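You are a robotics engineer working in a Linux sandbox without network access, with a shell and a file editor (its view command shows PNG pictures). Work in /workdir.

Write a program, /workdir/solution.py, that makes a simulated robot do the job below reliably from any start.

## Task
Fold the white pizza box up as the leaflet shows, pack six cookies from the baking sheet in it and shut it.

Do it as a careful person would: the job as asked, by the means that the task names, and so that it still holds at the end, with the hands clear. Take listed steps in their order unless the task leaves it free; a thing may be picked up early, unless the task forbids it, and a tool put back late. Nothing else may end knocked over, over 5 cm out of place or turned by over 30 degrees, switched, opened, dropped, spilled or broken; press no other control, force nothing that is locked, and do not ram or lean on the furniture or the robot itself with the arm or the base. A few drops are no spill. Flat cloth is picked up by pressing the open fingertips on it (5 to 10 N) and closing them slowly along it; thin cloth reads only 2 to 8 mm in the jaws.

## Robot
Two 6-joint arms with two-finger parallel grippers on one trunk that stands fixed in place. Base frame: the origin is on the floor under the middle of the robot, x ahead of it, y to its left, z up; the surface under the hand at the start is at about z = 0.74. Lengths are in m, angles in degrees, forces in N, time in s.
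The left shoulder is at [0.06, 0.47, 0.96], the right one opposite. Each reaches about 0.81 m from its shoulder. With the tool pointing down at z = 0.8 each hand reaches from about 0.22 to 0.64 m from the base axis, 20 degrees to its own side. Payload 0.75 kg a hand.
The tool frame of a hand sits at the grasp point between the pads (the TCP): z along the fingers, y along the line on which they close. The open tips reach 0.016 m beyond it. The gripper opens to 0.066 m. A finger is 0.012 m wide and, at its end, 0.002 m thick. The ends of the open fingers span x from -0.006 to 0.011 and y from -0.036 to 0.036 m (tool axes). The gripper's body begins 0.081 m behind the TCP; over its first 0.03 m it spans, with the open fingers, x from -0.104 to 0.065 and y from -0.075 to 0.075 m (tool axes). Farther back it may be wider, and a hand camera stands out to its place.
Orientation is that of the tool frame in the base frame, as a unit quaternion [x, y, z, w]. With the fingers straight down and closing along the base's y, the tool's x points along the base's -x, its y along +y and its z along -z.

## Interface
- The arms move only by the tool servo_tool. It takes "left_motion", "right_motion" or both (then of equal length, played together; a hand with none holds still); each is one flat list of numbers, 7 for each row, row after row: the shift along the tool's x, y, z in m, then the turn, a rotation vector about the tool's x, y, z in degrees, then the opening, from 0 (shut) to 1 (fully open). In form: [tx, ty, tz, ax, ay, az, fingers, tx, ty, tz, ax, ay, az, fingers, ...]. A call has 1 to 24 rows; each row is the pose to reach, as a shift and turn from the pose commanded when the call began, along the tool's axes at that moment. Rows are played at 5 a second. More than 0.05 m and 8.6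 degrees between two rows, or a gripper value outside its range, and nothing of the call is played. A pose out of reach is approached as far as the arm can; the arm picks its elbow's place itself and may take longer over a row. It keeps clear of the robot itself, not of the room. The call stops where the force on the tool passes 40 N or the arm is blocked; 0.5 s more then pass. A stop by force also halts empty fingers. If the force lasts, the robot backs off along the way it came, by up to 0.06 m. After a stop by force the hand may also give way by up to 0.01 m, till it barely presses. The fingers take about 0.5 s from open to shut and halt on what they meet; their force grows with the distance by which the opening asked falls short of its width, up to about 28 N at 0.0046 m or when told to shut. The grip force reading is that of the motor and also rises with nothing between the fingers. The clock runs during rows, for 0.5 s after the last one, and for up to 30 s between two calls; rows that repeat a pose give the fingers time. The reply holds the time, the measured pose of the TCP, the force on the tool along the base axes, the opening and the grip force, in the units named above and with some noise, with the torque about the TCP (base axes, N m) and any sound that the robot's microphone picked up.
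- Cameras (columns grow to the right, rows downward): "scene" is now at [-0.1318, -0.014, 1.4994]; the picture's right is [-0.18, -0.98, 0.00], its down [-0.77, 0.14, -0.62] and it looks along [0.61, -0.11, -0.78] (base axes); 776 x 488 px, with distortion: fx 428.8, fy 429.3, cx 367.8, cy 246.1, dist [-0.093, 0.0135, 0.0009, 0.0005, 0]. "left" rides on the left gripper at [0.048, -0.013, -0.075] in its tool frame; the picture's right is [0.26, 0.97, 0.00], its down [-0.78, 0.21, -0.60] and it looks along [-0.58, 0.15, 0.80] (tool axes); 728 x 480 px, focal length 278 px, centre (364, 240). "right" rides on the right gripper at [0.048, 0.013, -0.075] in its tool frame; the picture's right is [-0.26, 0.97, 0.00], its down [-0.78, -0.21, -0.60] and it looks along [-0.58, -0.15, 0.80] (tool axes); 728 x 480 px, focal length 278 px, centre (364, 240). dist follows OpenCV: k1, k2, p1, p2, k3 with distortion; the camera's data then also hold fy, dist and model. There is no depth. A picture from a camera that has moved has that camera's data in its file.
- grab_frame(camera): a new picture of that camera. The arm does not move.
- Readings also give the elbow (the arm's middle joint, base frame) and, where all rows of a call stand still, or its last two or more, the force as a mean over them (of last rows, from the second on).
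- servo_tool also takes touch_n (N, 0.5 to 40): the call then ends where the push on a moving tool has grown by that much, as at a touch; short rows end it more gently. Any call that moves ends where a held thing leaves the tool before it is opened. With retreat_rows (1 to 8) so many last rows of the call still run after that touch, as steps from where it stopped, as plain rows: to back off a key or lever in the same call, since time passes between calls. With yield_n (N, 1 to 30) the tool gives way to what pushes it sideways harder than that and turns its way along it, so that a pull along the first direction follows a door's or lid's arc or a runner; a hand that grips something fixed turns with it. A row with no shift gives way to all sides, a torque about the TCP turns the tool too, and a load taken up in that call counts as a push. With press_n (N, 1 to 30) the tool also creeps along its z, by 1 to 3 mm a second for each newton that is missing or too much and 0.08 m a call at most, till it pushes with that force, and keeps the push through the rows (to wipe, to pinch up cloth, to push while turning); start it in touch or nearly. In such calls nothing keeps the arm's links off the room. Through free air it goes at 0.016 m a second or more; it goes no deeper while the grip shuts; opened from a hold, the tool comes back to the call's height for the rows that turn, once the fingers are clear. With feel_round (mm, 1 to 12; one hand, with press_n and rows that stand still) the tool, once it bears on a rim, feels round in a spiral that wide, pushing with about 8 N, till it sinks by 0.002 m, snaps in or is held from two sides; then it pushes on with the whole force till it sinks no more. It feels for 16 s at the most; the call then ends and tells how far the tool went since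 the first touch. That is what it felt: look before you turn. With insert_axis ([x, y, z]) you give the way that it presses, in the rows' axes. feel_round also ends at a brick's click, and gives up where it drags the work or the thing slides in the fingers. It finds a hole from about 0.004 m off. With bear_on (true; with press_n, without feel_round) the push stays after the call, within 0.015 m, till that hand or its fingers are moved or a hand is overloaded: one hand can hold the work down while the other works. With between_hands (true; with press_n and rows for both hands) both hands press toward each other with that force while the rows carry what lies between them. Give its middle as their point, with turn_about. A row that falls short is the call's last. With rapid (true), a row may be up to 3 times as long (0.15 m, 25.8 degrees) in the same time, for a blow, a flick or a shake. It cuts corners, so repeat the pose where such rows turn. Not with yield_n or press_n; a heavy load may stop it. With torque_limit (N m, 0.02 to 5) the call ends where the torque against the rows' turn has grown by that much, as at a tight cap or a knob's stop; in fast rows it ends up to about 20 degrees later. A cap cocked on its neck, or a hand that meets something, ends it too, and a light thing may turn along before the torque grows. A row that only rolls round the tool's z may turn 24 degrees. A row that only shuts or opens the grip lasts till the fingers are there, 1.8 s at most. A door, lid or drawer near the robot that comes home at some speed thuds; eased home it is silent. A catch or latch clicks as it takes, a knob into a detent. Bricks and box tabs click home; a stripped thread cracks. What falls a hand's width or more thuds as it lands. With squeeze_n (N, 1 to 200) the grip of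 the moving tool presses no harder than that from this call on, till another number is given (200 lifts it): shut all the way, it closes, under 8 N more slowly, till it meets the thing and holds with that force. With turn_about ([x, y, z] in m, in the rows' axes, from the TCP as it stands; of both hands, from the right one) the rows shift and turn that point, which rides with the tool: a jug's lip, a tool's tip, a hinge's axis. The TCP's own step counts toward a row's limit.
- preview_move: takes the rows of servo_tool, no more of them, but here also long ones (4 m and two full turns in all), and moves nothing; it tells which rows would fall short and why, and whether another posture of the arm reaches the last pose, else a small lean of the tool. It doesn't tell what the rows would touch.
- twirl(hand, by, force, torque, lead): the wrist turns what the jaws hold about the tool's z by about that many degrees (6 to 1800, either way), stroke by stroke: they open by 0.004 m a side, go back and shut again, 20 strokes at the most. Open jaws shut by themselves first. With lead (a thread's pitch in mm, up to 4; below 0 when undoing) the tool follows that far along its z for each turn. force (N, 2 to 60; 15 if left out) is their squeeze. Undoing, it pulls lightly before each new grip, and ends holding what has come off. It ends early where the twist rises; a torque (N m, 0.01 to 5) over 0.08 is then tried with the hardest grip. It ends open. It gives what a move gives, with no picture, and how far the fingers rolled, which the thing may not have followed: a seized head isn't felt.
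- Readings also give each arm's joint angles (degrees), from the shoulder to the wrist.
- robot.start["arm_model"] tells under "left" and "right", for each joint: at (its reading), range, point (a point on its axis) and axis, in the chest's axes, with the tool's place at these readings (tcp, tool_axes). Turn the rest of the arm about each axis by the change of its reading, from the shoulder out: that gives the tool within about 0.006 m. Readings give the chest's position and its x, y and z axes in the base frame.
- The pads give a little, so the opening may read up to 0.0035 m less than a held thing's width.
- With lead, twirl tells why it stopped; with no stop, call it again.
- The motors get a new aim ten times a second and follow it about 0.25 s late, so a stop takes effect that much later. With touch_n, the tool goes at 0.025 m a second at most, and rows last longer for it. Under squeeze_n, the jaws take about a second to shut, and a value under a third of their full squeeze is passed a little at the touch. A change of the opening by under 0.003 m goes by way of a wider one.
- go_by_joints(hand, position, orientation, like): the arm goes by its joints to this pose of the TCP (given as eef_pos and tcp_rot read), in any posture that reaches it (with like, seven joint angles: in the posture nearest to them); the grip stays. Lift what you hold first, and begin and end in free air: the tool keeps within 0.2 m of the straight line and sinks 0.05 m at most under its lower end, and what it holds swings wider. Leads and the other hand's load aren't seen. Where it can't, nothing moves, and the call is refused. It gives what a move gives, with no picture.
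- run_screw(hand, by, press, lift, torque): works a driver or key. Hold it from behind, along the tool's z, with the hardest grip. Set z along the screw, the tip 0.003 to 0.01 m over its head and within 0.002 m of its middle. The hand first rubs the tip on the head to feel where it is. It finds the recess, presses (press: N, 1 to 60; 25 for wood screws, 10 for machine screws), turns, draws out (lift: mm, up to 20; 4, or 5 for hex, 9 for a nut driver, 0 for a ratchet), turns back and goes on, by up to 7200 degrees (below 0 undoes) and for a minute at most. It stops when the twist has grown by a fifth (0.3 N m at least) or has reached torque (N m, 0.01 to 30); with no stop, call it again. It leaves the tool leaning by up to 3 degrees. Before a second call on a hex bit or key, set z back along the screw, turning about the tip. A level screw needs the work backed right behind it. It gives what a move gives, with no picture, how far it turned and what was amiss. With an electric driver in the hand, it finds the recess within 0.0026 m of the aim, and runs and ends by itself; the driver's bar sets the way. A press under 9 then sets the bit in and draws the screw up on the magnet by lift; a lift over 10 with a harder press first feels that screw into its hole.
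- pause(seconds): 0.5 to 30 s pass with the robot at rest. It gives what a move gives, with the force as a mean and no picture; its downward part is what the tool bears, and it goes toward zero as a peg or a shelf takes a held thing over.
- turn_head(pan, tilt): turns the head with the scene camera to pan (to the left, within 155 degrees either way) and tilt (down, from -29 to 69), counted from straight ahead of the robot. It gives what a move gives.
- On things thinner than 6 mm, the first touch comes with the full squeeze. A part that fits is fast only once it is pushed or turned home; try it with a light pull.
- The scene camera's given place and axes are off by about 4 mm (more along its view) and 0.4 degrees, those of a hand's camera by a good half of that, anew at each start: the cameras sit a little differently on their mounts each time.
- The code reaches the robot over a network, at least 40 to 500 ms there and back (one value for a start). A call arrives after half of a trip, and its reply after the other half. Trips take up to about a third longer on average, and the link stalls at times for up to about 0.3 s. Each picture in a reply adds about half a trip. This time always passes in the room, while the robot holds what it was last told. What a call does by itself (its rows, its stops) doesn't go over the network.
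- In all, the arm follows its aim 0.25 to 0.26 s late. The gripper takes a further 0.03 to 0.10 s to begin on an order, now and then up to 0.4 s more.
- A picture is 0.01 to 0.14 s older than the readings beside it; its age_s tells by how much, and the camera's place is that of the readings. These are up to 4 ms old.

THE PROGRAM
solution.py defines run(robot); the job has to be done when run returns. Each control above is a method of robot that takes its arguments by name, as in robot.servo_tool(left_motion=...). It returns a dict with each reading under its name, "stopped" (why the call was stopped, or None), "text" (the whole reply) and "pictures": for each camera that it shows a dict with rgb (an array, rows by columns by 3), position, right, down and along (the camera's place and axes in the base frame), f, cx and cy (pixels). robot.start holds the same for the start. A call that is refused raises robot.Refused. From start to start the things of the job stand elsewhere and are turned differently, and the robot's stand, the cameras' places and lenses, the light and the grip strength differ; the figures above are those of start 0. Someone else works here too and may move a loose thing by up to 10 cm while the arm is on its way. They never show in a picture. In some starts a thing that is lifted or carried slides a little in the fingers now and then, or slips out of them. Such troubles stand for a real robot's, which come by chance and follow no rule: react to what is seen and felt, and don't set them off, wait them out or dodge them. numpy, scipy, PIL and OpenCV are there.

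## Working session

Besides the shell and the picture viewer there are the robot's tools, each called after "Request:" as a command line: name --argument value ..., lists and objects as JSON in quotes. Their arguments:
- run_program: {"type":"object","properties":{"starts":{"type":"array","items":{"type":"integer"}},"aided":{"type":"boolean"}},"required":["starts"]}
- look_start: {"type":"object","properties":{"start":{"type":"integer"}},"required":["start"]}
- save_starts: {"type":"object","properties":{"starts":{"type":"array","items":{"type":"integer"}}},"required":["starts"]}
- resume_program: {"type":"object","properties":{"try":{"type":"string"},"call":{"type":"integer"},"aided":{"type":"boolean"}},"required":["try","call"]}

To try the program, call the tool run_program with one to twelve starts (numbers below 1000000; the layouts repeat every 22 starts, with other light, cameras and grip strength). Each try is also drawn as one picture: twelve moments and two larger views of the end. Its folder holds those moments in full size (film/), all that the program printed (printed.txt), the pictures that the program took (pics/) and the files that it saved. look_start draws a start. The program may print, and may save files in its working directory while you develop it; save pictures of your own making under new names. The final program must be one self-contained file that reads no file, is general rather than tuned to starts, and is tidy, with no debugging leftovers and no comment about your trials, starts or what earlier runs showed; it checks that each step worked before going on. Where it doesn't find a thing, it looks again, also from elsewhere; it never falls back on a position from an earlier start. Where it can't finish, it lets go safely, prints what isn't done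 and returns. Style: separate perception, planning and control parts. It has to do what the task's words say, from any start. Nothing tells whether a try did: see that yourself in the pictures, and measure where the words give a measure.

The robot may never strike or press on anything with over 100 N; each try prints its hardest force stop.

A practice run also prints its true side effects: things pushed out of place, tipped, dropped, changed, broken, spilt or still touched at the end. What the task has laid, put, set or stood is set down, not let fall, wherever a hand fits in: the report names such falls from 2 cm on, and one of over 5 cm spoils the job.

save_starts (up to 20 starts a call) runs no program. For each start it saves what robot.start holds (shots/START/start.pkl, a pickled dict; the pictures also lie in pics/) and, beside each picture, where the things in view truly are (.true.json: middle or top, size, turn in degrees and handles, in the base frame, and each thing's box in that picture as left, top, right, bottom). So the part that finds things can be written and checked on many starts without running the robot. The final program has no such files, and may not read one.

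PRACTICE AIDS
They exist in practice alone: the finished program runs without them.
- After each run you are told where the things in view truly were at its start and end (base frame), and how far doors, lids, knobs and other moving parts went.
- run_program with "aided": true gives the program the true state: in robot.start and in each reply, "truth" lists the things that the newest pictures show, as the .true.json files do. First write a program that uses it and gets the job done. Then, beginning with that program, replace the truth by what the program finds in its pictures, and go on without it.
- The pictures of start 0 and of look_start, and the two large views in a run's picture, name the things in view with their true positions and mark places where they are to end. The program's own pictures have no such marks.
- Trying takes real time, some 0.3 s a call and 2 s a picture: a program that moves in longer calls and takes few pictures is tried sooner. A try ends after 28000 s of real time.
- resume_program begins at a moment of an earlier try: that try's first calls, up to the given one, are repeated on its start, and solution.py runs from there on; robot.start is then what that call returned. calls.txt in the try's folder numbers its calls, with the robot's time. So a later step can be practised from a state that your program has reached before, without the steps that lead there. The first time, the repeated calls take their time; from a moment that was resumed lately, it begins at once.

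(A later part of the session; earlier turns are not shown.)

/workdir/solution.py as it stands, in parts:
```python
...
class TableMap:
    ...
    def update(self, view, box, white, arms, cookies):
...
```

```bash
cd /workdir && grep -n "def sweep_stages" -A22 src/d_planning.py; grep -n "    def sweep" -A28 src/d_planning.py; grep -n "    def anchor" -A14 src/d_planning.py; grep -n "    def closing_cost" -A10 src/d_planning.py;  grep -n "    def raise_lid" -A22 src/d_planning.py; grep -n "    def flatten" -A22 src/d_planning.py; sed -n 316,380p src/e_job.py
```

```text
271:def sweep_stages(box):
272-    """The back wall's angle, the lid's slope, and how far from its crease the lid is pushed (mm).
273-
274-    A lid that has been bent before is pushed near its crease, or its wings would come down on the back ears.
275-    """
276-    back, lid = box.angles["back"], box.angles["lid"]
277-    if lid > 30:
278-        return [(angle, angle + min(72, lid + 0.3 * max(0, angle - back)), 12)
279-                for angle in np.linspace(back - 12, 89, 13)]
280-    return [(min(88, slope - lid), slope, np.interp(slope, [60, 125], [170, 105]))
281-            for slope in np.r_[np.linspace(back + lid - 5, 138, 10), 145, 152, 159]]
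282-
283-
284-def sweep_poses(box, option):
285-    """Push the half raised lid over the tray from behind, with the shut fingers, till it stands ajar."""
286-    lean, yaw = option
287-    axes, poses = box.axes @ rot_x(-lean) @ rot_z(yaw) @ DOWN, []
288-    for back, slope, reach in sweep_stages(box):
289-        behind = 1.5 + np.interp(slope, [90, 170], [5, 2]) + 22 * math.tan(math.radians(max(0, 115 - lean - slope)))
290-        poses.append(Pose(on_lid(box, back, slope, -40, reach, -behind), axes, 0))
291-    return [shifted(poses[0], box.axes @ vec(0, 0.03, 0.02))] + poses
292-
293-
534:    def sweep(self, box):
535-        options = list(itertools.product((38, 30, 22, 15), (90, -90, 180, 0)))
536-        return self.choose(self.right, box, sweep_poses, options)
537-
538-    def backstop(self, box, obstacle):
539-        options = list(itertools.product((10, 20, 30), (0, 25), (90, -90)))
540-        return self.choose(self.right, box, backstop_poses, options, obstacle)
541-
542-    def tuck(self, box, obstacle):
543-        options = [(lean, sideways, x, sense) for lean, sideways in ((12, 0), (16, 0), (16, 12), (20, 12), (20, 24))
544-                   for x in (25, 50) for sense in SENSES]
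545-        return self.choose(self.left, box, tuck_poses, options, obstacle, 0.3)
546-
547-    def closing_cost(self, box):
548-        raised, ajar = box.bent({"back": 30, "lid": 4}), box.bent({"back": 90, "lid": 70})
549-        anchor, sweep = self.anchor(box), self.sweep(raised)
550-        tuck = self.tuck(ajar, sweep.body(raised))
551-        plans = [anchor, self.raise_lid(box, anchor.body(box)), sweep, tuck, self.backstop(box, tuck.body(ajar, 3))]
552-        return sum(max(0, plan.cost - 3) for plan in plans)
553-
554-    def carry(self, box, goal):
555-        """A grip on a side wall that works both here and at the goal."""
556-        def both_ends(start, option):
557-            return wall_poses(start, option) + wall_poses(goal, option)[::-1]
558-
559-        options = [(name, along, sense, 0, 0) for along in (0, 0.03, -0.03, 0.06, -0.06)
560-                   for name in SIDES if box.angles[name] > 60 for sense in SENSES]
561-        plans = [self.either_arm(lambda arm: self.choose(arm, box, both_ends, options))] if options else []
562-        if goal.yaw == box.yaw and box.angles["front"] < 5 and not (plans and plans[0].cost < 8):
527:    def anchor(self, box):
528-        return self.choose(self.left, box, anchor_poses, list(itertools.product((35, 42), (0, 15), (0, 30))))
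529-
530-    def raise_lid(self, box, obstacle):
531-        options = list(itertools.product((45, 38, 30, 22), SENSES))
532-        return self.choose(self.right, box, raise_lid_poses, options, obstacle)
533-
534-    def sweep(self, box):
535-        options = list(itertools.product((38, 30, 22, 15), (90, -90, 180, 0)))
536-        return self.choose(self.right, box, sweep_poses, options)
537-
538-    def backstop(self, box, obstacle):
539-        options = list(itertools.product((10, 20, 30), (0, 25), (90, -90)))
540-        return self.choose(self.right, box, backstop_poses, options, obstacle)
541-
547:    def closing_cost(self, box):
548-        raised, ajar = box.bent({"back": 30, "lid": 4}), box.bent({"back": 90, "lid": 70})
549-        anchor, sweep = self.anchor(box), self.sweep(raised)
550-        tuck = self.tuck(ajar, sweep.body(raised))
551-        plans = [anchor, self.raise_lid(box, anchor.body(box)), sweep, tuck, self.backstop(box, tuck.body(ajar, 3))]
552-        return sum(max(0, plan.cost - 3) for plan in plans)
553-
554-    def carry(self, box, goal):
555-        """A grip on a side wall that works both here and at the goal."""
556-        def both_ends(start, option):
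557-            return wall_poses(start, option) + wall_poses(goal, option)[::-1]
530:    def raise_lid(self, box, obstacle):
531-        options = list(itertools.product((45, 38, 30, 22), SENSES))
532-        return self.choose(self.right, box, raise_lid_poses, options, obstacle)
533-
534-    def sweep(self, box):
535-        options = list(itertools.product((38, 30, 22, 15), (90, -90, 180, 0)))
536-        return self.choose(self.right, box, sweep_poses, options)
537-
538-    def backstop(self, box, obstacle):
539-        options = list(itertools.product((10, 20, 30), (0, 25), (90, -90)))
540-        return self.choose(self.right, box, backstop_poses, options, obstacle)
541-
542-    def tuck(self, box, obstacle):
543-        options = [(lean, sideways, x, sense) for lean, sideways in ((12, 0), (16, 0), (16, 12), (20, 12), (20, 24))
544-                   for x in (25, 50) for sense in SENSES]
545-        return self.choose(self.left, box, tuck_poses, options, obstacle, 0.3)
546-
547-    def closing_cost(self, box):
548-        raised, ajar = box.bent({"back": 30, "lid": 4}), box.bent({"back": 90, "lid": 70})
549-        anchor, sweep = self.anchor(box), self.sweep(raised)
550-        tuck = self.tuck(ajar, sweep.body(raised))
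551-        plans = [anchor, self.raise_lid(box, anchor.body(box)), sweep, tuck, self.backstop(box, tuck.body(ajar, 3))]
552-        return sum(max(0, plan.cost - 3) for plan in plans)
421:    def flatten(self, box, name):
422-        options = list(itertools.product([name], (0, 0.03, -0.03), (0, 180)))
423-        return self.either_arm(lambda arm: self.choose(arm, box, flatten_poses, options))
424-
425-    def ear(self, box, name):
426-        def plan_for(arm):
427-            return self.choose(arm, box, ear_poses, [(name, sense) for sense in SENSES])
428-        return plan_for(self.right) if "back" in name else self.either_arm(plan_for)
429-
430-    def scoop(self, box):
431-        """The right hand lifts the blank by a side wall, and the left scoops the front up."""
432-        lifts = [("right side", along, sense, tip_in, 0) for tip_in in (3, 10) for along in (0.06, 0.04)
433-                 for sense in SENSES]
434-        lift = self.choose(self.right, box, wall_poses, lifts)
435-        options = list(itertools.product((96, 85, 75), (0.04, 0.02), SENSES))
436-        return lift, self.choose(self.left, box, scoop_poses, options, lift.body(box))
437-
438-    def roll(self, box, quick=False):
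439-        """The right hand holds a side wall down, the left rolls the front, and the right then locks it."""
440-        def awkward(option):
441-            return 2.5 * option[0] - 0.3 * option[3] + 30 * (0.05 - option[1])
442-
443-        options = sorted(itertools.product((0, 4, 8), (0.05, 0.02), SENSES, (0, -15, -30, -42)), key=awkward)
            arm.move([lever.pose(roll, OPEN)._replace(press=press)])

    def overbend(self, plan, name):
        arm, poses = plan.arm, self.approach(plan)
        start, peak = plan.option[1:3]
        self.pinch(arm, poses[1])
        arm.move(poses[2:], step=0.012, swing=6, hold=2)
        self.link.wait(20 if name in SIDES else 8)
        self.bends[name] += 1
        arm.move([pose for pose, angle in zip(poses[:1:-1], np.linspace(peak, start, 9)) if angle > 0.6 * peak], hold=0)
        arm.let_go(0.04, 0.03)
        self.eyes.look(arm, [angles_between(name, 40, 100)])

    def flatten(self, name):
        plan = self.planner.flatten(self.box, name)
        arm, poses = plan.arm, self.approach(plan, lambda box: shifted(plan.poses(box)[0], UP * 0.012))
        arm.reach(shifted(poses[0], UP * 4 * MM, press=0))
        arm.move(poses[:1])
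        arm.move(poses[1:], hold=2)
        self.link.wait(3)
        self.bends[name] += 1
        arm.move([shifted(pose, UP * 4 * MM, press=0) for pose in poses[-2:2:-1]]
                 + [shifted(poses[3], UP * 0.035, press=0)], hold=0)
        self.eyes.look(arm, [angles_between(name, 45, 112)])

    # --- ears and front ---

    def fold_ears(self):
        for name in ("left back ear", "right back ear", "left front ear", "right front ear"):
            self.fold_ear(name)

    def fold_ear(self, name):
        pinned = "back" in name

        def cost_at(box):
            return self.planner.ear(box, name).cost + (self.planner.pin(self.left, box, -150).cost if pinned else 0)

        def act():
            if not (pinned and self.left.press):
                self.unpin()
                self.arrange(cost_at)
            if pinned and not self.left.press:
                down = self.approach(self.planner.pin(self.left, self.box, -150))[1]
                self.left.move([shifted(down, UP * 8 * MM, press=0)])
                self.left.move([shifted(down, UP * MM, press=10, lever=0)], step=0.003)
            plan = self.planner.ear(self.box, name)
            if pinned and plan.cost > 15 and not self.misses[name]:
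                self.misses[name] += 1
                return self.unpin()
            arm, poses = plan.arm, self.approach(plan, alone=not pinned)
            self.pinch(arm, poses[1], 12)
            arm.move(poses[2:], step=0.012, swing=8, hold=2)
            self.link.wait(6)
            swung = ear_angles(self.box, name)[1:]
            arm.move([pose for pose, angle in zip(poses[2:], swung) if angle > 80][::-1], hold=0)
            arm.let_go(0.03, 0.035)
            self.eyes.look(arm, [angles_between(name, 50, 115)], 5)

        self.persist(f"folding the {name} in", lambda: self.angle(name) >= (76 if pinned else 70), act, 6,
                     lambda: [angles_between(name, 0, 130)])

    def unpin(self):
        if self.left.press:
            self.left.lift(UP * 0.07)
```

```bash
cd /workdir && cat variant.py; echo ------; cat devrun.py; echo ------; cat probe1.py | head -40; echo -----; sed -n 750,812p runs/081_start776/calls.txt | cut -c1-220; ls runs/081_start776/pics | tail -80 | grep png | tr '\n' ' '
```

```text
rng=np.random.default_rng(S.start+5);S.drops=0
_deliver=Job.deliver_cookie
def deliver(j,put,top):
    if S.drops<3 and rng.random()<.45:
        S.drops+=1;arm=put.arm;goal=j.box.local(top)[:2]
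        if j.box.holds(top):
            p=np.array([goal[0]+rng.uniform(-18,18),rng.uniform(-85,goal[1]+8)])
            there=slot_tops(j.box,[p])[0]
            j.travel(arm,shifted(put.poses(there)[0],UP*.015,opening=None))
            log('DROP at',f1(p));arm.move([arm.aim()._replace(opening=.058)])
            raise Slipped('test drop')
    _deliver(j,put,top)
Job.deliver_cookie=deliver
def tr(e,r,v): log('  true',[f1(e.box.local(c)) for c in S.cookies if np.abs(e.box.local(c)[:2]).max()<130])
wrap(Eyes,'count_cookies',None,tr)
------
import sys,os,re,time,pickle,traceback,glob;sys.path.insert(0,'/workdir')
import numpy as np,cv2
import job
from job import *
SH={'rs':'right side','ls':'left side','rfe':'right front ear','lfe':'left front ear','rbe':'right back ear','lbe':'left back ear','fw':'front','wt':'rim','iw':'inner','bw':'back','l':'lid','rlw':'right wing','llw':'left wing','lf':'flap'}
SN={v:k for k,v in SH.items()}
RESCUE=False
S=type('S',(),dict(limit=2800,rolls=0,n=0,clock=0,now={},cookies=[],film=False,job=None,rec=None,depth=0))
def log(*a):
    with open('log.txt','a') as f: f.write(f'{S.clock:4.0f} '+' '.join(map(str,a))+'\n')
def f1(v,d=0): return '['+' '.join(f'{x:.{d}f}' for x in v)+']'
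_call=Link.call
def call(s,control,**k):
    if S.clock>S.limit: raise TimeoutError('dev abort')
    S.n+=1;r=_call(s,control,**k);S.clock=r.get('clock',S.clock)
    if control=='grab_frame':
        for t in r.get('truth') or []:
            n=t['name'].replace('white pizza box','').strip();n=''.join(w[0] for w in n.split()) if 'pizza' in t['name'] else n
            S.now[n or 'b']=t
        c=[np.array(t['centre']) for t in r.get('truth') or [] if t['name']=='cookie']
        if c: S.cookies=c
        p=r['pictures'][k['camera']];cv2.imwrite(f'p{S.n:04d}{k["camera"][0]}.jpg',p['rgb'][...,::-1],[1,92])
    snd=[l for l in r['text'].split('\n') if re.search('click|thud|sound|crack',l)]
    if snd: log('SOUND',' '.join(snd)[:120])
    if r.get('stopped'): log('STOP',r['stopped'][:150])
    elif 'short' in r['text']: log('SHORT',[l for l in r['text'].split('\n') if 'short' in l][0][:150])
    return r
Link.call=call
def truth_box(box):
    ang={SH[k]:t['now'] for k,t in S.now.items() if k in SH and 'now' in t};b=box.bent(ang);t=S.now.get('b')
    if t: b=b.placed(t['centre'][0],t['centre'][1],t['yaw']%360)
    return b,ang,t
def state(box,names=()):
    b,ang,t=truth_box(box);o=f'({box.x*1e3:.0f},{box.y*1e3:.0f},{box.yaw:.0f})'
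    bad=False
    if t:
        e=[(box.x-b.x)*1e3,(box.y-b.y)*1e3,(box.yaw-b.yaw+180)%360-180];o+=f1(e)+(f't{t["tilt"]}' if t['tilt'] else '');bad=max(map(abs,e))>7
    for n in CREASES:
        d=box.angles[n]-ang[n] if n in ang else None
        if n in names or d is not None and abs(d)>4: o+=f' {SN[n]}={box.angles[n]:.0f}'+(f'/{ang[n]:.0f}' if n in ang else '')
        bad|=d is not None and abs(d)>(25 if n in('rim','inner') else 12)
    return o,bad
_track=job.track
def track(views,box,guesses=(),give=3.):
    S.rec=dict(n=S.n,poses=[(v.position,v.axes,v.slack) for v in views],box=(box.x,box.y,box.yaw,box.angles),guesses=guesses,give=give,truth=dict(S.now),white=S.job.eyes.white)
    pickle.dump(S.rec,open(f'k{S.n:04d}.pkl','wb'));S.seen=_track(views,box,guesses,give);return S.seen
job.track=track
_look=Eyes.look
def look(e,arm=None,guesses=(),give=3.):
    S.now={};S.inn='';names=[n for o in guesses for n in o[0]];err=None
    try: seen=_look(e,arm,guesses,give)
    except Setback as x: err=x;seen=S.seen
    o,bad=state(seen.box,names)
    log(f' look#{S.n}{arm.hand[0] if arm else ""} m{seen.match:.2f}',o,*(['BAD'] if bad else []),*([f'ERR {err}'] if err else []),'|',S.inn)
    if RESCUE and S.now and(bad or err):
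        e.box=truth_box(seen.box if not err else e.box)[0];return seen._replace(box=e.box)
    if err: raise err
    return seen
Eyes.look=look
def wrap(cls,name,before=None,after=None):
    f=getattr(cls,name)
    def g(s,*a,**k):
        if before: before(s,*a)
        r=f(s,*a,**k)
        if after: after(s,r,*a)
        return r
    setattr(cls,name,g)
def opt(o): return re.sub(r'np.float64|[\' ]','',str(tuple(round(x,3) if isinstance(x,float) else SN.get(x,x) if isinstance(x,str) else x for x in o)))
wrap(Job,'persist',lambda j,what,*a:log('##',what))
wrap(Job,'approach',lambda j,p,*a:log(' plan',getattr(p.build,'__name__','lean').replace('_poses',''),p.arm.hand[0],opt(p.option),f'c{p.cost:.0f}'))
def inn(c,angles,view):
    p,ax=c.arm.camera_pose(angles,c.arm.errors);tip=-c.arm.mount[0]@c.arm.mount[1]
    S.inn=f1((view.position-p+(view.axes-ax)@tip)*1e3)+f1(turn_of(view.axes@ax.T),1)
    if S.job.box.angles['left side']<1 and not c.taps: log(' sight',c.arm.hand[0],S.inn,f1(c.arm.errors[[0,1,2,3,4,5,12,13]],1))
wrap(Calibration,'sight',inn)
wrap(Calibration,'tap',lambda c,h:log(' tap',c.arm.hand[0],f'{(c.arm.true_pose().tip[2]-h)*1e3:.1f}',f1(c.arm.reading('force'))),lambda c,r,h:log('   ',f1(c.arm.errors,1)))
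wrap(Eyes,'find_blank',None,lambda e,r:log(' blank',r,*([state(e.box)[0],len(e.cookies),len(e.strangers)] if r else [])))
wrap(Arm,'shut',None,lambda a,r,*x:log(f'  shut {a.hand[0]} {r*1e3:.1f}'))
def near(c): return f1(min((c-t-UP*.008 for t in S.cookies),key=np.linalg.norm)*1e3) if S.cookies else ''
wrap(Eyes,'cookies_near',None,lambda e,r,v,top,span:log('  near',len(r),*([f1((r[0]-top)*1e3),'err',near(r[0])] if r else [])))
wrap(Eyes,'count_cookies',None,lambda e,r,v:log('  count',len(e.cookies),[f1(e.box.local(c)[:2]) for c in e.cookies if e.box.holds(c)]))
wrap(Job,'move_cookie',lambda j,t,top,p,s:log(' cookie',t.arm.hand[0],t.option,p.option,f'c{t.cost:.0f}/{p.cost:.0f}',f1(j.box.local(s)[:2])))
wrap(Job,'seat',None,lambda j,r,arm,l,*a:log(f'  seat rise {l.rise*1e3:.1f} F{arm.reading("force")[2]:.0f}'))
for n in('raise_lid','sweep_lid','tuck_lid','anchor','scoop_front','roll_front'): wrap(Job,n,lambda j,*a,n=n:log(' >',n))
_move=Arm.move
def move(a,poses,*x,**k):
    try: _move(a,poses,*x,**k)
    finally:
        if not poses: pass
        elif S.lever:
            l=S.lever;t=a.true_pose();u=t.axes[:,1]*l.sense;B,A=((t.tip+s*u*(a.width()/2+MM)-l.origin)@l.axes*1e3 for s in(-1,1));v=u@l.axes
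            S.now={};ex=''
            if 0:
                S.job.link.call('grab_frame',camera=a.hand);b,ang,_=truth_box(S.job.box);ex=f'#{S.n} a{ang.get(S.name,-9):.1f} d{((b.middle-S.job.box.middle)@l.axes)[0]*1e3:.0f}'
            log(f'    L w{a.width()*1e3:.1f} t{np.degrees(np.arcsin(v[2])):.1f} B{f1(B[::2],1)} A{f1(A[::2],1)} F{f1(a.reading("force")@l.axes)} g{a.reading("grip_force"):.0f}',ex)
        elif S.film:
            S.now={};S.job.link.call('grab_frame',camera='scene');n=S.n
            if S.film>1: S.job.link.call('grab_frame',camera='left')
            b,ang,t=truth_box(S.job.box)
            log(f'   #{n}',a.hand[0],f1(b.local(a.true_pose().tip)),'e',f1((b.local(a.true_pose().tip)-b.local(poses[-1].tip))),'F',f1(a.reading('force')@b.axes),f'w{a.width()*1e3:.0f}',f'({b.x*1e3:.0f},{b.y*1e3:.0f},{b.yaw:.0f})',' '.join(f'{SN[n]}={ang[n]:.0f}' for n in S.watch if n in ang))
Arm.move=move
S.lever=None
_stroke=Job.stroke
def stroke(j,arm,l,name):
    S.lever=l if l.angle<3 else None;S.name=name
    try: _stroke(j,arm,l,name)
    finally: S.lever=None
Job.stroke=stroke
def film(n,*w): S.film=n;S.watch=w
LID='back','lid','flap','left wing','right wing'
wrap(Job,'sweep_lid',lambda j:film(1,*LID));wrap(Job,'tuck_lid',lambda j,f:film(2,*LID));wrap(Job,'stand_clear',lambda j:film(0));wrap(Job,'park',lambda j,a:film(0))
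wrap(Job,'pinch',None,lambda j,r,*a:film(2,'front','rim','inner','left side','right side','right front ear','left front ear') if any(f.name=='roll_front' for f in traceback.extract_stack()) else 0)
def rolls(j):
    S.rolls+=1
    if S.rolls>3: raise TimeoutError('dev abort: rolls')
wrap(Job,'roll_front',rolls,lambda j,r:film(0))
wrap(Job,'__init__',None,lambda j,r,*a:setattr(S,'job',j))
def say(s): log('!!',s);print(s)
job.print=say
def run(robot):
    m=re.search(r'start(\d+)',os.getcwd());S.start=int(m.group(1)) if m else None
    if S.start is None:
        d={int(f.split('/')[-2]):np.abs(np.array(pickle.load(open(f,'rb'))['right_eef_pos'])-robot.start['right_eef_pos']).sum() for f in glob.glob('/workdir/shots/*/start.pkl')};S.start=min(d,key=d.get)
    log(os.getcwd(),S.start)
    for t in robot.start.get('truth') or []:
        if t['name']=='white pizza box': S.now['b']=t
    exec(open('/workdir/variant.py').read(),globals())
    t0=time.process_time()
    try: job.run(robot)
    except Exception: log(traceback.format_exc());print(traceback.format_exc()[-600:])
    log('end cpu',round(time.process_time()-t0),'calls',S.n)
------
import numpy as np
def show(tag, r):
    print(tag, r.get("left_eef_pos"), r.get("left_force"), r.get("left_gripper_width"), r.get("left_grip_force"), r.get("stopped"),
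          [l for l in r["text"].splitlines() if "heard" in l])
def look(robot):
    r = robot.grab_frame(camera="left"); 
    print([ (t.get("name"), t.get("middle")) for t in (r.get("truth") or []) if "cookie" in str(t.get("name"))] if isinstance(r.get("truth"), list) else str(r.get("truth"))[:1500])
    robot.grab_frame(camera="scene")
def run(robot):
    show("start", robot.start)
    look(robot)
    r = robot.servo_tool(left_motion=[0,0,0,0,0,0,0.04/0.066]*4, squeeze_n=9); show("shut", r)
    r = robot.pause(seconds=0.5); show("pause", r)
    look(robot)
-----
750 1333.2 s servo_tool
751 1335.2 s servo_tool
752 1336.7 s servo_tool
753 1338.0 s servo_tool
754 1341.2 s servo_tool
755 1341.4 s grab_frame
756 1347.3 s servo_tool
757 1347.5 s grab_frame
758 1347.9 s grab_frame
759 1349.3 s servo_tool
760 1350.5 s servo_tool
761 1351.8 s servo_tool
762 1354.9 s servo_tool
763 1355.2 s grab_frame
764 1355.6 s grab_frame
765 1357.0 s servo_tool
766 1360.7 s servo_tool
767 1366.3 s servo_tool
768 1368.0 s servo_tool
769 1374.0 s pause
770 1376.3 s servo_tool
771 1378.1 s servo_tool
772 1381.2 s servo_tool
773 1381.4 s grab_frame
774 1387.5 s servo_tool
775 1391.8 s servo_tool
776 1395.2 s servo_tool
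777 1397.7 s servo_tool
778 1399.7 s servo_tool
779 1402.3 s servo_tool
780 1407.8 s servo_tool
781 1412.4 s servo_tool
782 1412.6 s grab_frame
783 1413.0 s grab_frame
784 1415.2 s servo_tool
785 1416.5 s servo_tool
786 1417.8 s servo_tool
787 1419.3 s servo_tool
788 1424.9 s servo_tool
789 1426.2 s servo_tool
790 1427.6 s servo_tool
791 1429.1 s servo_tool
792 1434.7 s servo_tool
793 1434.9 s grab_frame
794 1441.5 s servo_tool
795 1443.3 s servo_tool
796 1443.6 s grab_frame
797 1443.9 s grab_frame
798 1445.4 s servo_tool
799 1446.5 s servo_tool
800 1451.5 s servo_tool
801 1455.0 s servo_tool
802 1457.5 s servo_tool
803 1459.9 s servo_tool
804 1461.6 s servo_tool
805 1464.2 s servo_tool
806 1468.1 s servo_tool
807 1468.4 s grab_frame
808 1468.8 s grab_frame
809 1471.0 s servo_tool
810 1472.3 s servo_tool
811 1473.8 s servo_tool
812 1478.7 s servo_tool
720_right.png 722_right.png 728_scene.png 729_right.png 737_scene.png 739_left.png 742_left.png 744_left.png 750_scene.png 751_left.png 759_scene.png 761_right.png 764_right.png 766_right.png 772_scene.png 773_right.png 781_scene.png 783_scene.png 784_left.png 789_scene.png 790_right.png 799_scene.png 808_scene.png 809_left.png 819_scene.png 822_scene.png 823_left.png 833_scene.png 834_left.png 843_scene.png 846_scene.png 847_left.png 857_scene.png 858_left.png 867_scene.png 870_scene.png 871_left.png 882_scene.png 883_left.png 892_scene.png 
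```

```bash
cd /workdir && cat trays.py; cat sh.py; cat ph.py; for r in 080_start669 081_start777 081_start770; do echo $r; cat runs/$r/printed.txt; ls runs/$r/pics | tail -44 | grep png | tr '\n' ' '; echo; done
```

```text
import sys,glob,cv2,numpy as np
# the scene picture taken after the last cookie was set down
ims=[]
for run in sorted(glob.glob(f'/workdir/runs/{sys.argv[1]}_start*')):
    fs=sorted((f for f in glob.glob(run+'/pics/*.png') if '/000_' not in f),key=lambda f:int(f.split('/')[-1].split('_')[0]))
    s=''.join(f.split('_')[-1][0] for f in fs);i=max(s.rfind('lllsls'),s.rfind('rrrsrs'))+5
    im=cv2.resize(cv2.imread(fs[i])[130:340,150:500],(420,252),interpolation=cv2.INTER_CUBIC);cv2.putText(im,run.split('start')[1],(4,16),0,.55,(0,255,255),2);ims.append(im)
ims+=[ims[0]*0]*(-len(ims)%4)
cv2.imwrite('/workdir/v/a.png',np.vstack([np.hstack(ims[i:i+4]) for i in range(0,len(ims),4)]))
import sys,glob,pickle,numpy as np
for r in sys.argv[1:]:
    last=None;ln=0
    for f in sorted(glob.glob(f'runs/{r}/k*.pkl')):
        d=pickle.load(open(f,'rb'));t=d['truth'].get('baking sheet')
        if t:
            c=np.r_[t['centre'][:2],t['yaw']]
            if last is not None and np.abs(c-last)[:2].max()>.0015: print(r,ln,d['n'],last,c,np.round(d['box'][:3],3))
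            last=c;ln=d['n']
import sys,glob,pickle,cv2,numpy as np;sys.path.insert(0,'/workdir')
from job import *
for run in sys.argv[1:]:
    s=int(run.split('start')[1]);st=pickle.load(open(f'shots/{s%22}/start.pkl','rb'))['pictures']['scene']
    L=open(f'runs/{run}/log.txt').read().split('\n');ns=[int(L[i-1].split('#')[1].split()[0]) for i,l in enumerate(L) if '  count' in l]
    for n in ns[:2]:
        k=pickle.load(open(f'runs/{run}/k{n:04d}.pkl','rb'));p=dict(st,rgb=cv2.imread(f'runs/{run}/p{n:04d}s.jpg')[...,::-1])
        v=View(p,*k['poses'][0]);d=[x for x in find_discs(v,k['white'],vec(.45,k['box'][1]+.2,TABLE+.022),.42,2*MM) if x.filled>.55]
        print(run,n,' '.join(f'({x.top[0]*100:.0f},{x.top[1]*100:.0f} {x.filled:.2f} {x.on_white:.2f})' for x in d))
080_start669
shutting the lid: stopped in row 6 (left hand): the force on the tool passed its limit at 41 N (the readings are from after the stop); the commanded pose is now the measured one
Done: the box is folded, packed with six cookies and shut.
729_right.png 735_scene.png 736_right.png 744_scene.png 746_scene.png 747_left.png 752_scene.png 753_right.png 762_scene.png 770_scene.png 771_left.png 798_scene.png 801_scene.png 802_left.png 814_scene.png 815_left.png 842_scene.png 845_scene.png 846_left.png 856_scene.png 857_left.png 881_scene.png 
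081_start777
folding the left wing up: it has bent no farther
shutting the lid: stopped in row 9 (left hand): the force on the tool passed its limit at 40 N (the readings are from after the stop); the commanded pose is now the measured one
Done: the box is folded, packed with six cookies and shut.
726_scene.png 727_right.png 735_scene.png 737_left.png 740_left.png 742_left.png 748_scene.png 749_left.png 756_scene.png 758_scene.png 759_left.png 764_scene.png 765_right.png 775_scene.png 783_scene.png 784_left.png 812_scene.png 815_scene.png 816_left.png 828_scene.png 829_left.png 854_scene.png 
081_start770
packing six cookies: the cookie is not where it was
Done: the box is folded, packed with six cookies and shut.
665_left.png 673_scene.png 675_left.png 677_left.png 679_left.png 685_scene.png 686_left.png 694_scene.png 696_left.png 699_left.png 701_left.png 707_scene.png 708_left.png 716_scene.png 718_scene.png 719_left.png 724_scene.png 725_right.png 735_scene.png 743_scene.png 744_left.png 770_scene.png 
```

```bash
cd /workdir && cmp job.py solution.py && echo same && python3 - <<'E'
import cv2,numpy as np
rows=[]
for r,a,b,c in (('081_start776',781,789,790),('081_start776',799,808,809),('081_start777',775,783,784),('081_start770',735,743,744)):
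    ims=[]
    for n in (a,b):
        im=cv2.imread(f'runs/{r}/pics/{n}_scene.png')[120:320,270:560];im=cv2.resize(im,(580,400),interpolation=cv2.INTER_CUBIC);cv2.putText(im,f'{r[-3:]} {n}',(4,16),0,.55,(0,255,255),2);ims.append(im)
    import glob
    ims.append(cv2.resize(cv2.imread(glob.glob(f'runs/{r}/pics/{c}_*.png')[0]),(606,400)))
    rows.append(np.hstack(ims))
cv2.imwrite('v/a.png',np.vstack(rows))
E
```

```text
same
```

View /workdir/v/a.png

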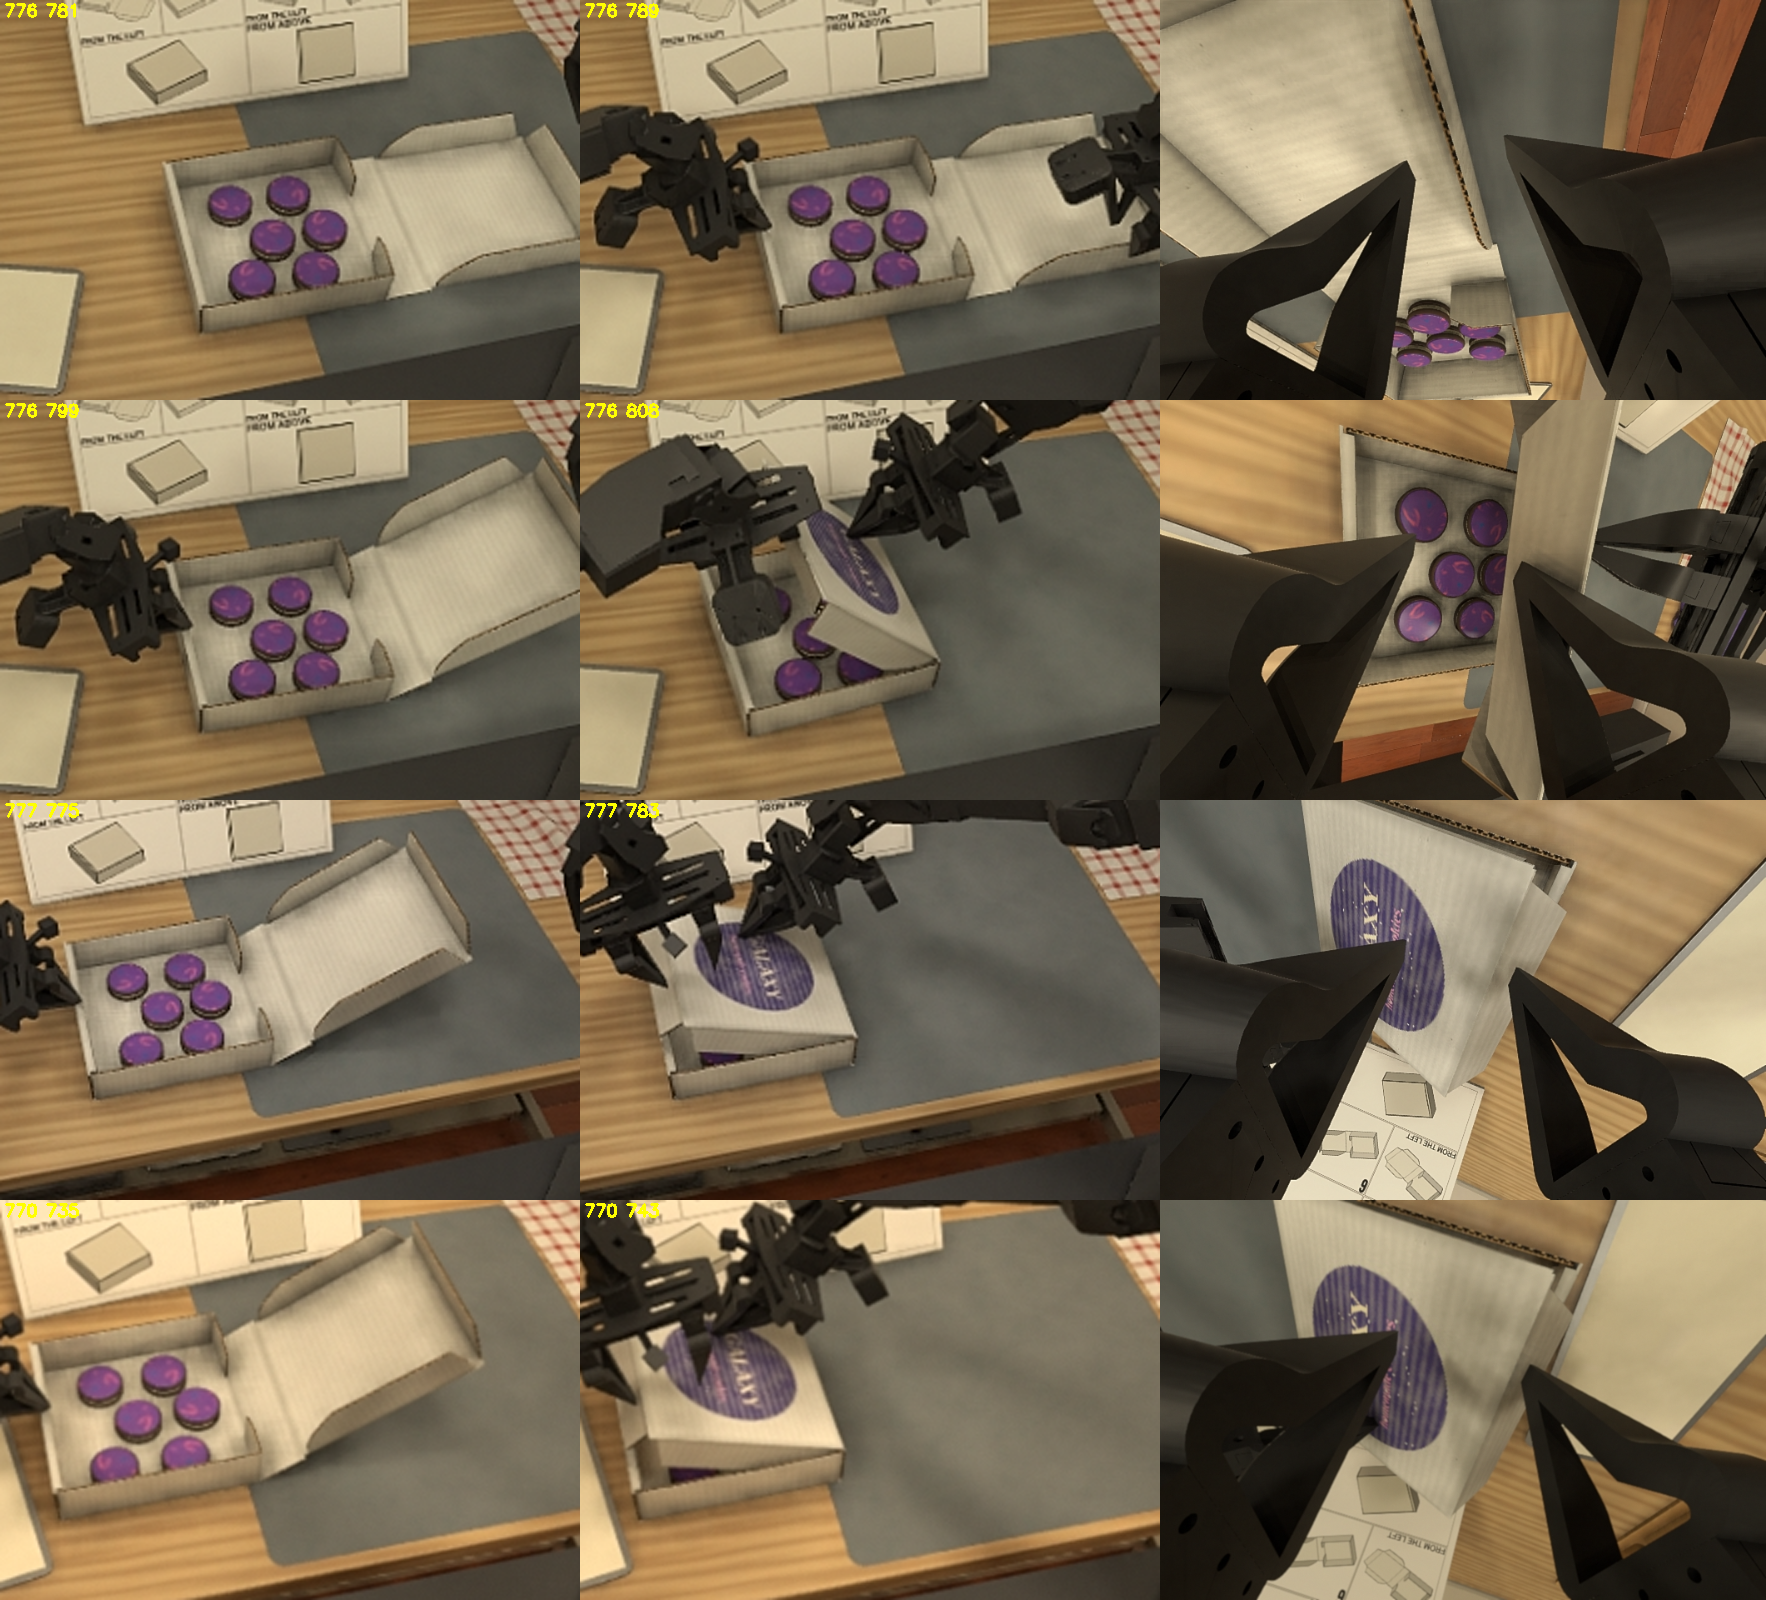

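```bash
cd /workdir && cat > probe2.py <<'E'
import numpy as np
from scipy.spatial.transform import Rotation as R
def truth(r):
    return {t['name'].replace('white pizza box','').strip() or 'box':(t.get('now'),t.get('yaw') if t['name']=='white pizza box' else None) for t in r.get('truth') or [] if 'pizza' in t['name']}
def run(robot):
    r=robot.start;seen={}
    print('F right',r['right_force'],r['right_eef_pos'])
    for c in('scene','right'): seen.update(truth(robot.grab_frame(camera=c)))
    for d in((0,.07,0),(0,.02,-.06),(.09,0,0)):
        v=R.from_quat(r['left_tcp_rot']).inv().apply(d)
        r=robot.servo_tool(left_motion=[float(x) for k in(.25,.5,.75,1,1) for x in(*(v*k),0,0,0,1)])
        seen.update(truth(robot.grab_frame(camera='left')))
    seen.update(truth(robot.grab_frame(camera='scene')))
    print(seen)
E
cp probe2.py solution.py
```

```text
(no output)
```

Request:
resume_program --try "081_start776" --call 781 --aided true

```text
start 776: the program ran to its end; ended at 1420 s after 9 calls; force stops 1, the hardest at 40 N; side effects: cookie box lid is still touched; picture: runs/082_start776/film.png
truly, at the start (base frame, m): white pizza box middle [0.374, -0.221, 0.741], turned 175.0 degrees; cookie middle [0.397, 0.12, 0.753], turned -47.0 degrees; white pizza box inside top [0.374, -0.223, 0.743], turned 175.0 degrees; cookie middle [0.32, 0.142, 0.753], turned -97.0 degrees; cookie middle [0.343, 0.221, 0.753], turned 3.0 degrees; cookie middle [0.297, 0.064, 0.753], turned 163.0 degrees; cookie middle [0.373, 0.041, 0.753], turned -147.0 degrees; cookie middle [0.42, 0.198, 0.753], turned 53.0 degrees; white pizza box front wall middle [0.386, -0.096, 0.741], turned to -0.0 degrees (shut 90.0, open 0.0); white pizza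 box wall top middle [0.388, -0.068, 0.741], turned to -0.0 degrees (shut 90.0, open 0.0); white pizza box inner wall middle [0.391, -0.042, 0.741], turned to 0.0 degrees (shut 90.0, open 0.0); white pizza box left side middle [0.495, -0.232, 0.741], turned to 0.0 degrees (shut 90.0, open 0.0); white pizza box right side middle [0.254, -0.21, 0.741], turned to 0.0 degrees (shut 90.0, open 0.0); white pizza box left front ear middle [0.506, -0.105, 0.741], turned to -0.0 degrees (shut 90.0, open 0.0); white pizza box right front ear middle [0.266, -0.083, 0.741], turned to -0.0 degrees (shut 90.0, open 0.0); baking sheet middle [0.358, 0.131, 0.742], turned -17.0 degrees
truly, at the end (base frame, m): white pizza box middle [0.402, -0.179, 0.741], turned -172.0 degrees; cookie middle [0.459, -0.209, 0.752], turned 134.0 degrees; white pizza box inside top [0.402, -0.181, 0.743], turned -172.0 degrees; cookie middle [0.351, -0.218, 0.752], turned -160.0 degrees; cookie middle [0.408, -0.238, 0.752], turned -69.0 degrees; cookie middle [0.398, -0.18, 0.752], turned -119.0 degrees; cookie middle [0.449, -0.137, 0.752], turned 9.0 degrees; cookie middle [0.346, -0.15, 0.752], turned -71.0 degrees; white pizza box lid middle [0.407, -0.215, 0.861], turned to 41.7 degrees (shut 90.0, open 0.0); white pizza box left front ear middle [0.456, -0.073, 0.766], turned to 89.6 degrees (shut 90.0, open 0.0); white pizza box left lid wing middle [0.5, -0.186, 0.851], turned to 76.0 degrees (shut 90.0, open 0.0); white pizza box wall top middle [0.389, -0.082, 0.789], turned to 90.6 degrees (shut 90.0, open 0.0); white pizza box front wall middle [0.388, -0.078, 0.766], turned to 89.4 degrees (shut 90.0, open 0.0); white pizza box inner wall middle [0.389, -0.086, 0.766], turned to 88.6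 degrees (shut 90.0, open 0.0); white pizza box left back ear middle [0.484, -0.263, 0.766], turned to 99.2 degrees (shut 90.0, open 0.0); white pizza box back wall middle [0.415, -0.28, 0.766], turned to 90.9 degrees (shut 90.0, open 0.0)
truly, parts that move: white pizza box front wall turns from 90 (shut) to 0 (open) degrees: -0 at the start, -0.3 to 90.6 on the way, 89.4 at the end; white pizza box wall top turns from 90 (shut) to 0 (open) degrees: -0 at the start, -0 to 94.9 on the way, 90.6 at the end; white pizza box inner wall turns from 90 (shut) to 0 (open) degrees: 0 at the start, 0 to 110.8 on the way, 88.6 at the end; white pizza box left side turns from 90 (shut) to 0 (open) degrees: 0 at the start, 0 to 137.5 on the way, 89.1 at the end; white pizza box right side turns from 90 (shut) to 0 (open) degrees: 0 at the start, 0 to 137.5 on the way, 89.8 at the end; white pizza box left front ear turns from 90 (shut) to 0 (open) degrees: -0 at the start, -4.5 to 148.7 on the way, 89.6 at the end; white pizza box right front ear turns from 90 (shut) to 0 (open) degrees: -0 at the start, -4.5 to 148.7 on the way, 89.6 at the end; white pizza box back wall turns from 90 (shut) to 0 (open) degrees: -0 at the start, -1.3 to 90.9 on the way, 90.9 at the end
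F right [-7.4, -12.5, 29.3] [0.4578, -0.2364, 0.8732]
{'box': (None, -172.0), 'inside': (None, None), 'lid flap': (78.6, None), 'lid': (41.7, None), 'left lid wing': (76.0, None), 'left back ear': (99.1, None), 'back wall': (90.9, None), 'wall top': (90.6, None), 'left side': (89.2, None), 'right lid wing': (90.2, None), 'inner wall': (88.5, None), 'front wall': (89.4, None), 'left front ear': (89.6, None)}
```

```bash
cd /workdir && cp job.py solution.py; ls runs/082_start776/pics | grep png; python3 - <<'E'
import cv2,numpy as np,glob
fs=sorted(glob.glob('runs/082_start776/pics/*.png'))[-6:]
ims=[cv2.resize(cv2.imread(f),(728,480)) for f in fs]
cv2.imwrite('v/a.png',np.vstack([np.hstack(ims[i:i+2]) for i in (0,2,4)]))
E
grep -n "wing" src/a_geometry.py src/b_perception.py src/d_planning.py; grep -n "^def flatten_poses" -A26 src/d_planning.py;  grep -n "^def overbend_poses" -A26 src/d_planning.py; grep -n "    def overbend" -A22 src/d_planning.py; grep -n "^def raise_lid_poses" -A22 src/d_planning.py; grep -n "^def on_lid" -A10 src/d_planning.py
```

```text
842_scene.png
843_right.png
845_left.png
847_left.png
849_left.png
850_scene.png
src/a_geometry.py:116:    wing = [(92, 156.5), (103, 161.6), (113.5, 171), (123.5, 184.5), (132, 202), (132, 323), (92, 337)]
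src/a_geometry.py:123:        panels[hand + " wing"] = Panel("lid", (s * 92, 260), heading, 40, mirror(wing))
src/b_perception.py:294:    for radius, swing in ((0.03, 6), (0.14, 39)):
src/b_perception.py:296:            places = search_box(views[0], box, radius, box.yaw + np.arange(-swing, swing + 1, 3), skip, 2)
src/d_planning.py:91:    """Pinch a half raised flap from its free edge and swing it well past upright."""
src/d_planning.py:108:    """Push an upright wing over by its top edge with the shut fingers, nearly flat onto the lid."""
src/d_planning.py:119:    """An ear swings well past square; a front ear has to spring back far enough to lie against the front wall."""
src/d_planning.py:124:    """Pinch an ear from above and swing it in."""
src/d_planning.py:262:    """Pinch the near wing and swing the lid up."""
src/d_planning.py:274:    A lid that has been bent before is pushed near its crease, or its wings would come down on the back ears.
src/d_planning.py:409:        spots = (0, 0.02, -0.02, 0.04, -0.04) + ((0.052, -0.052) if "wing" in name else (0.06, -0.06))
107:def flatten_poses(box, option):
108-    """Push an upright wing over by its top edge with the shut fingers, nearly flat onto the lid."""
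109-    name, along, yaw = option
110-    origin, axes = box.hinge(name)
111-    return [Pose(origin + axes @ vec(np.interp(angle, [90, 120, 150], [0, 3.5, 7]) * MM, along,
112-                                     HALF_CARD * abs(cos(angle)))
113-                 + (axes @ rot_y(-angle))[:, 0] * PANELS[name].length * MM, axes @ rot_z(yaw) @ DOWN, 0,
114-                 np.interp(angle, [85, 105, 130, 155], [5, 9, 9, 4]), 0)
115-            for angle in np.linspace(box.angles[name], 163, 13)]
116-
117-
118-def ear_angles(box, name):
119-    """An ear swings well past square; a front ear has to spring back far enough to lie against the front wall."""
120-    return np.linspace(box.angles[name], 165 if "back" in name else 151, 9)
121-
122-
123-def ear_poses(box, option):
124-    """Pinch an ear from above and swing it in."""
125-    name, sense = option
126-    origin, axes = box.bent({PANELS[name].parent: 86}).hinge(name)
127-    up = axes[:, 1] * np.sign(axes[2, 1])
128-    ears = [axes @ rot_y(-angle) for angle in ear_angles(box, name)]
129-    poses = [Pose(origin + ear[:, 0] * 0.044 + up * 0.009, tool_axes(-up, ear[:, 2] * sense), 0) for ear in ears]
130-    return [backed(poses[0], 0.031, opening=0.035), poses[0]._replace(opening=0.035)] + poses[1:]
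131-
132-
133-def wall_poses(box, option):
90:def overbend_poses(box, option):
91-    """Pinch a half raised flap from its free edge and swing it well past upright."""
92-    name, start, peak, along, sense = option
93-    origin, axes = box.hinge(name)
94-    length, now = PANELS[name].length * MM, max(box.angles[name], start - 17)
95-    outset = 0.6 * length * (cos(now) - cos(start))
96-
97-    def pose(angle, rise, opening):
98-        flap = axes @ rot_y(-angle)
99-        return Pose(origin + axes @ vec(outset, along, rise) + flap[:, 0] * (length - 0.019),
100-                    tool_axes(-flap[:, 0], flap[:, 2] * sense), opening)
101-
102-    grip = pose(start, length * (sin(now) - sin(start)), 0.046)
103-    return [backed(grip, 0.03), grip] + [pose(angle, min(i, 2) * MM, 0)
104-                                         for i, angle in enumerate(np.linspace(start, peak, 9)) if i]
105-
106-
107-def flatten_poses(box, option):
108-    """Push an upright wing over by its top edge with the shut fingers, nearly flat onto the lid."""
109-    name, along, yaw = option
110-    origin, axes = box.hinge(name)
111-    return [Pose(origin + axes @ vec(np.interp(angle, [90, 120, 150], [0, 3.5, 7]) * MM, along,
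112-                                     HALF_CARD * abs(cos(angle)))
113-                 + (axes @ rot_y(-angle))[:, 0] * PANELS[name].length * MM, axes @ rot_z(yaw) @ DOWN, 0,
114-                 np.interp(angle, [85, 105, 130, 155], [5, 9, 9, 4]), 0)
115-            for angle in np.linspace(box.angles[name], 163, 13)]
116-
413:    def overbend(self, box, name, quick=False):
414-        now = box.angles[name]
415-        starts = {max(now, start) for start in ((66,) if quick else (58, 66, 74, 82, 90))}
416-        peaks = range(140 if name in SIDES else 126 if name == "flap" else 136, 115, -5)[:1 if quick else None]
417-        options = sorted(itertools.product([name], starts, peaks, (0, 0.03, -0.03, 0.055, -0.055), SENSES),
418-                         key=lambda o: 0.8 * max(0, o[1] - 17 - now) + 0.15 * o[1] - o[2] + 40 * abs(o[3]))
419-        return self.either_arm(lambda arm: self.choose(arm, box, overbend_poses, options, step=0.08))
420-
421-    def flatten(self, box, name):
422-        options = list(itertools.product([name], (0, 0.03, -0.03), (0, 180)))
423-        return self.either_arm(lambda arm: self.choose(arm, box, flatten_poses, options))
424-
425-    def ear(self, box, name):
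426-        def plan_for(arm):
427-            return self.choose(arm, box, ear_poses, [(name, sense) for sense in SENSES])
428-        return plan_for(self.right) if "back" in name else self.either_arm(plan_for)
429-
430-    def scoop(self, box):
431-        """The right hand lifts the blank by a side wall, and the left scoops the front up."""
432-        lifts = [("right side", along, sense, tip_in, 0) for tip_in in (3, 10) for along in (0.06, 0.04)
433-                 for sense in SENSES]
434-        lift = self.choose(self.right, box, wall_poses, lifts)
435-        options = list(itertools.product((96, 85, 75), (0.04, 0.02), SENSES))
261:def raise_lid_poses(box, option):
262-    """Pinch the near wing and swing the lid up."""
263-    lean, sense = option
264-    back, first = box.angles["back"], box.angles["back"] + box.angles["lid"]
265-    poses = [Pose(on_lid(box, back + (slope - first) * 0.75, slope, 92, 115, 27),
266-                  upright(box.axes @ rot_x(np.interp(slope, [0, 45, 100], [0, lean * 0.8, lean])), sense), 0)
267-             for slope in np.linspace(first, lean + 50, 9)]
268-    return [backed(poses[0], 0.029, opening=0.04), poses[0]._replace(opening=0.04)] + poses[1:]
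269-
270-
271-def sweep_stages(box):
272-    """The back wall's angle, the lid's slope, and how far from its crease the lid is pushed (mm).
273-
274-    A lid that has been bent before is pushed near its crease, or its wings would come down on the back ears.
275-    """
276-    back, lid = box.angles["back"], box.angles["lid"]
277-    if lid > 30:
278-        return [(angle, angle + min(72, lid + 0.3 * max(0, angle - back)), 12)
279-                for angle in np.linspace(back - 12, 89, 13)]
280-    return [(min(88, slope - lid), slope, np.interp(slope, [60, 125], [170, 105]))
281-            for slope in np.r_[np.linspace(back + lid - 5, 138, 10), 145, 152, 159]]
282-
283-
257:def on_lid(box, back, slope, x, reach, z):
258-    return box.bent({"back": back, "lid": slope - back}).point("lid", x, 150 + reach, z)
259-
260-
261-def raise_lid_poses(box, option):
262-    """Pinch the near wing and swing the lid up."""
263-    lean, sense = option
264-    back, first = box.angles["back"], box.angles["back"] + box.angles["lid"]
265-    poses = [Pose(on_lid(box, back + (slope - first) * 0.75, slope, 92, 115, 27),
266-                  upright(box.axes @ rot_x(np.interp(slope, [0, 45, 100], [0, lean * 0.8, lean])), sense), 0)
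267-             for slope in np.linspace(first, lean + 50, 9)]
```

View /workdir/v/a.png

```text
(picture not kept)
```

```bash
cd /workdir && for f in $(ls runs/07[4-9]_start*/log.txt | tail -34); do echo -n "$(echo $f | cut -d/ -f2): "; sed -n '/## folding the left wing/,/## folding the flap/p' $f | grep -oE "plan (overbend|flatten) [lr]|llw=[0-9/]+" | tail -n +2 | sed 's/plan //;s/llw=//;s/overbend /O/;s/flatten /F/' | tr '\n' ' ' | sed 's/^[^O]*O/O/'; echo -n " | "; sed -n '/> sweep_lid/,$p' $f | grep -oE "llw=[0-9]+" | head -4 | sed 's/llw=//' | tr '\n' ' '; echo; done
```

```text
075_start445:  | 
075_start446:  | 
075_start448:  | 
075_start449:  | 
075_start451:  | 
075_start454:  | 
075_start456:  | 
075_start457:  | 
075_start459:  | 
075_start551:  | 
076_start5:  | 
076_start8:  | 
078_start1:  | 
078_start12:  | 
078_start15:  | 
078_start19:  | 
078_start21:  | 
078_start3:  | 
078_start5:  | 
078_start8:  | 
079_start1: Or 79/77 Fr 95/94  | 
079_start10: Or 80/79 Fr 94/93  | 93 93 93 93 
079_start16: Or 82/79 Fr 98/97  | 96 96 96 96 
079_start19: Or 81/80 Fr 82/80 Fr 97/96  | 96 96 96 96 
079_start21: Or 76/74 76/74 Fr 93/92  | 92 92 92 92 
```

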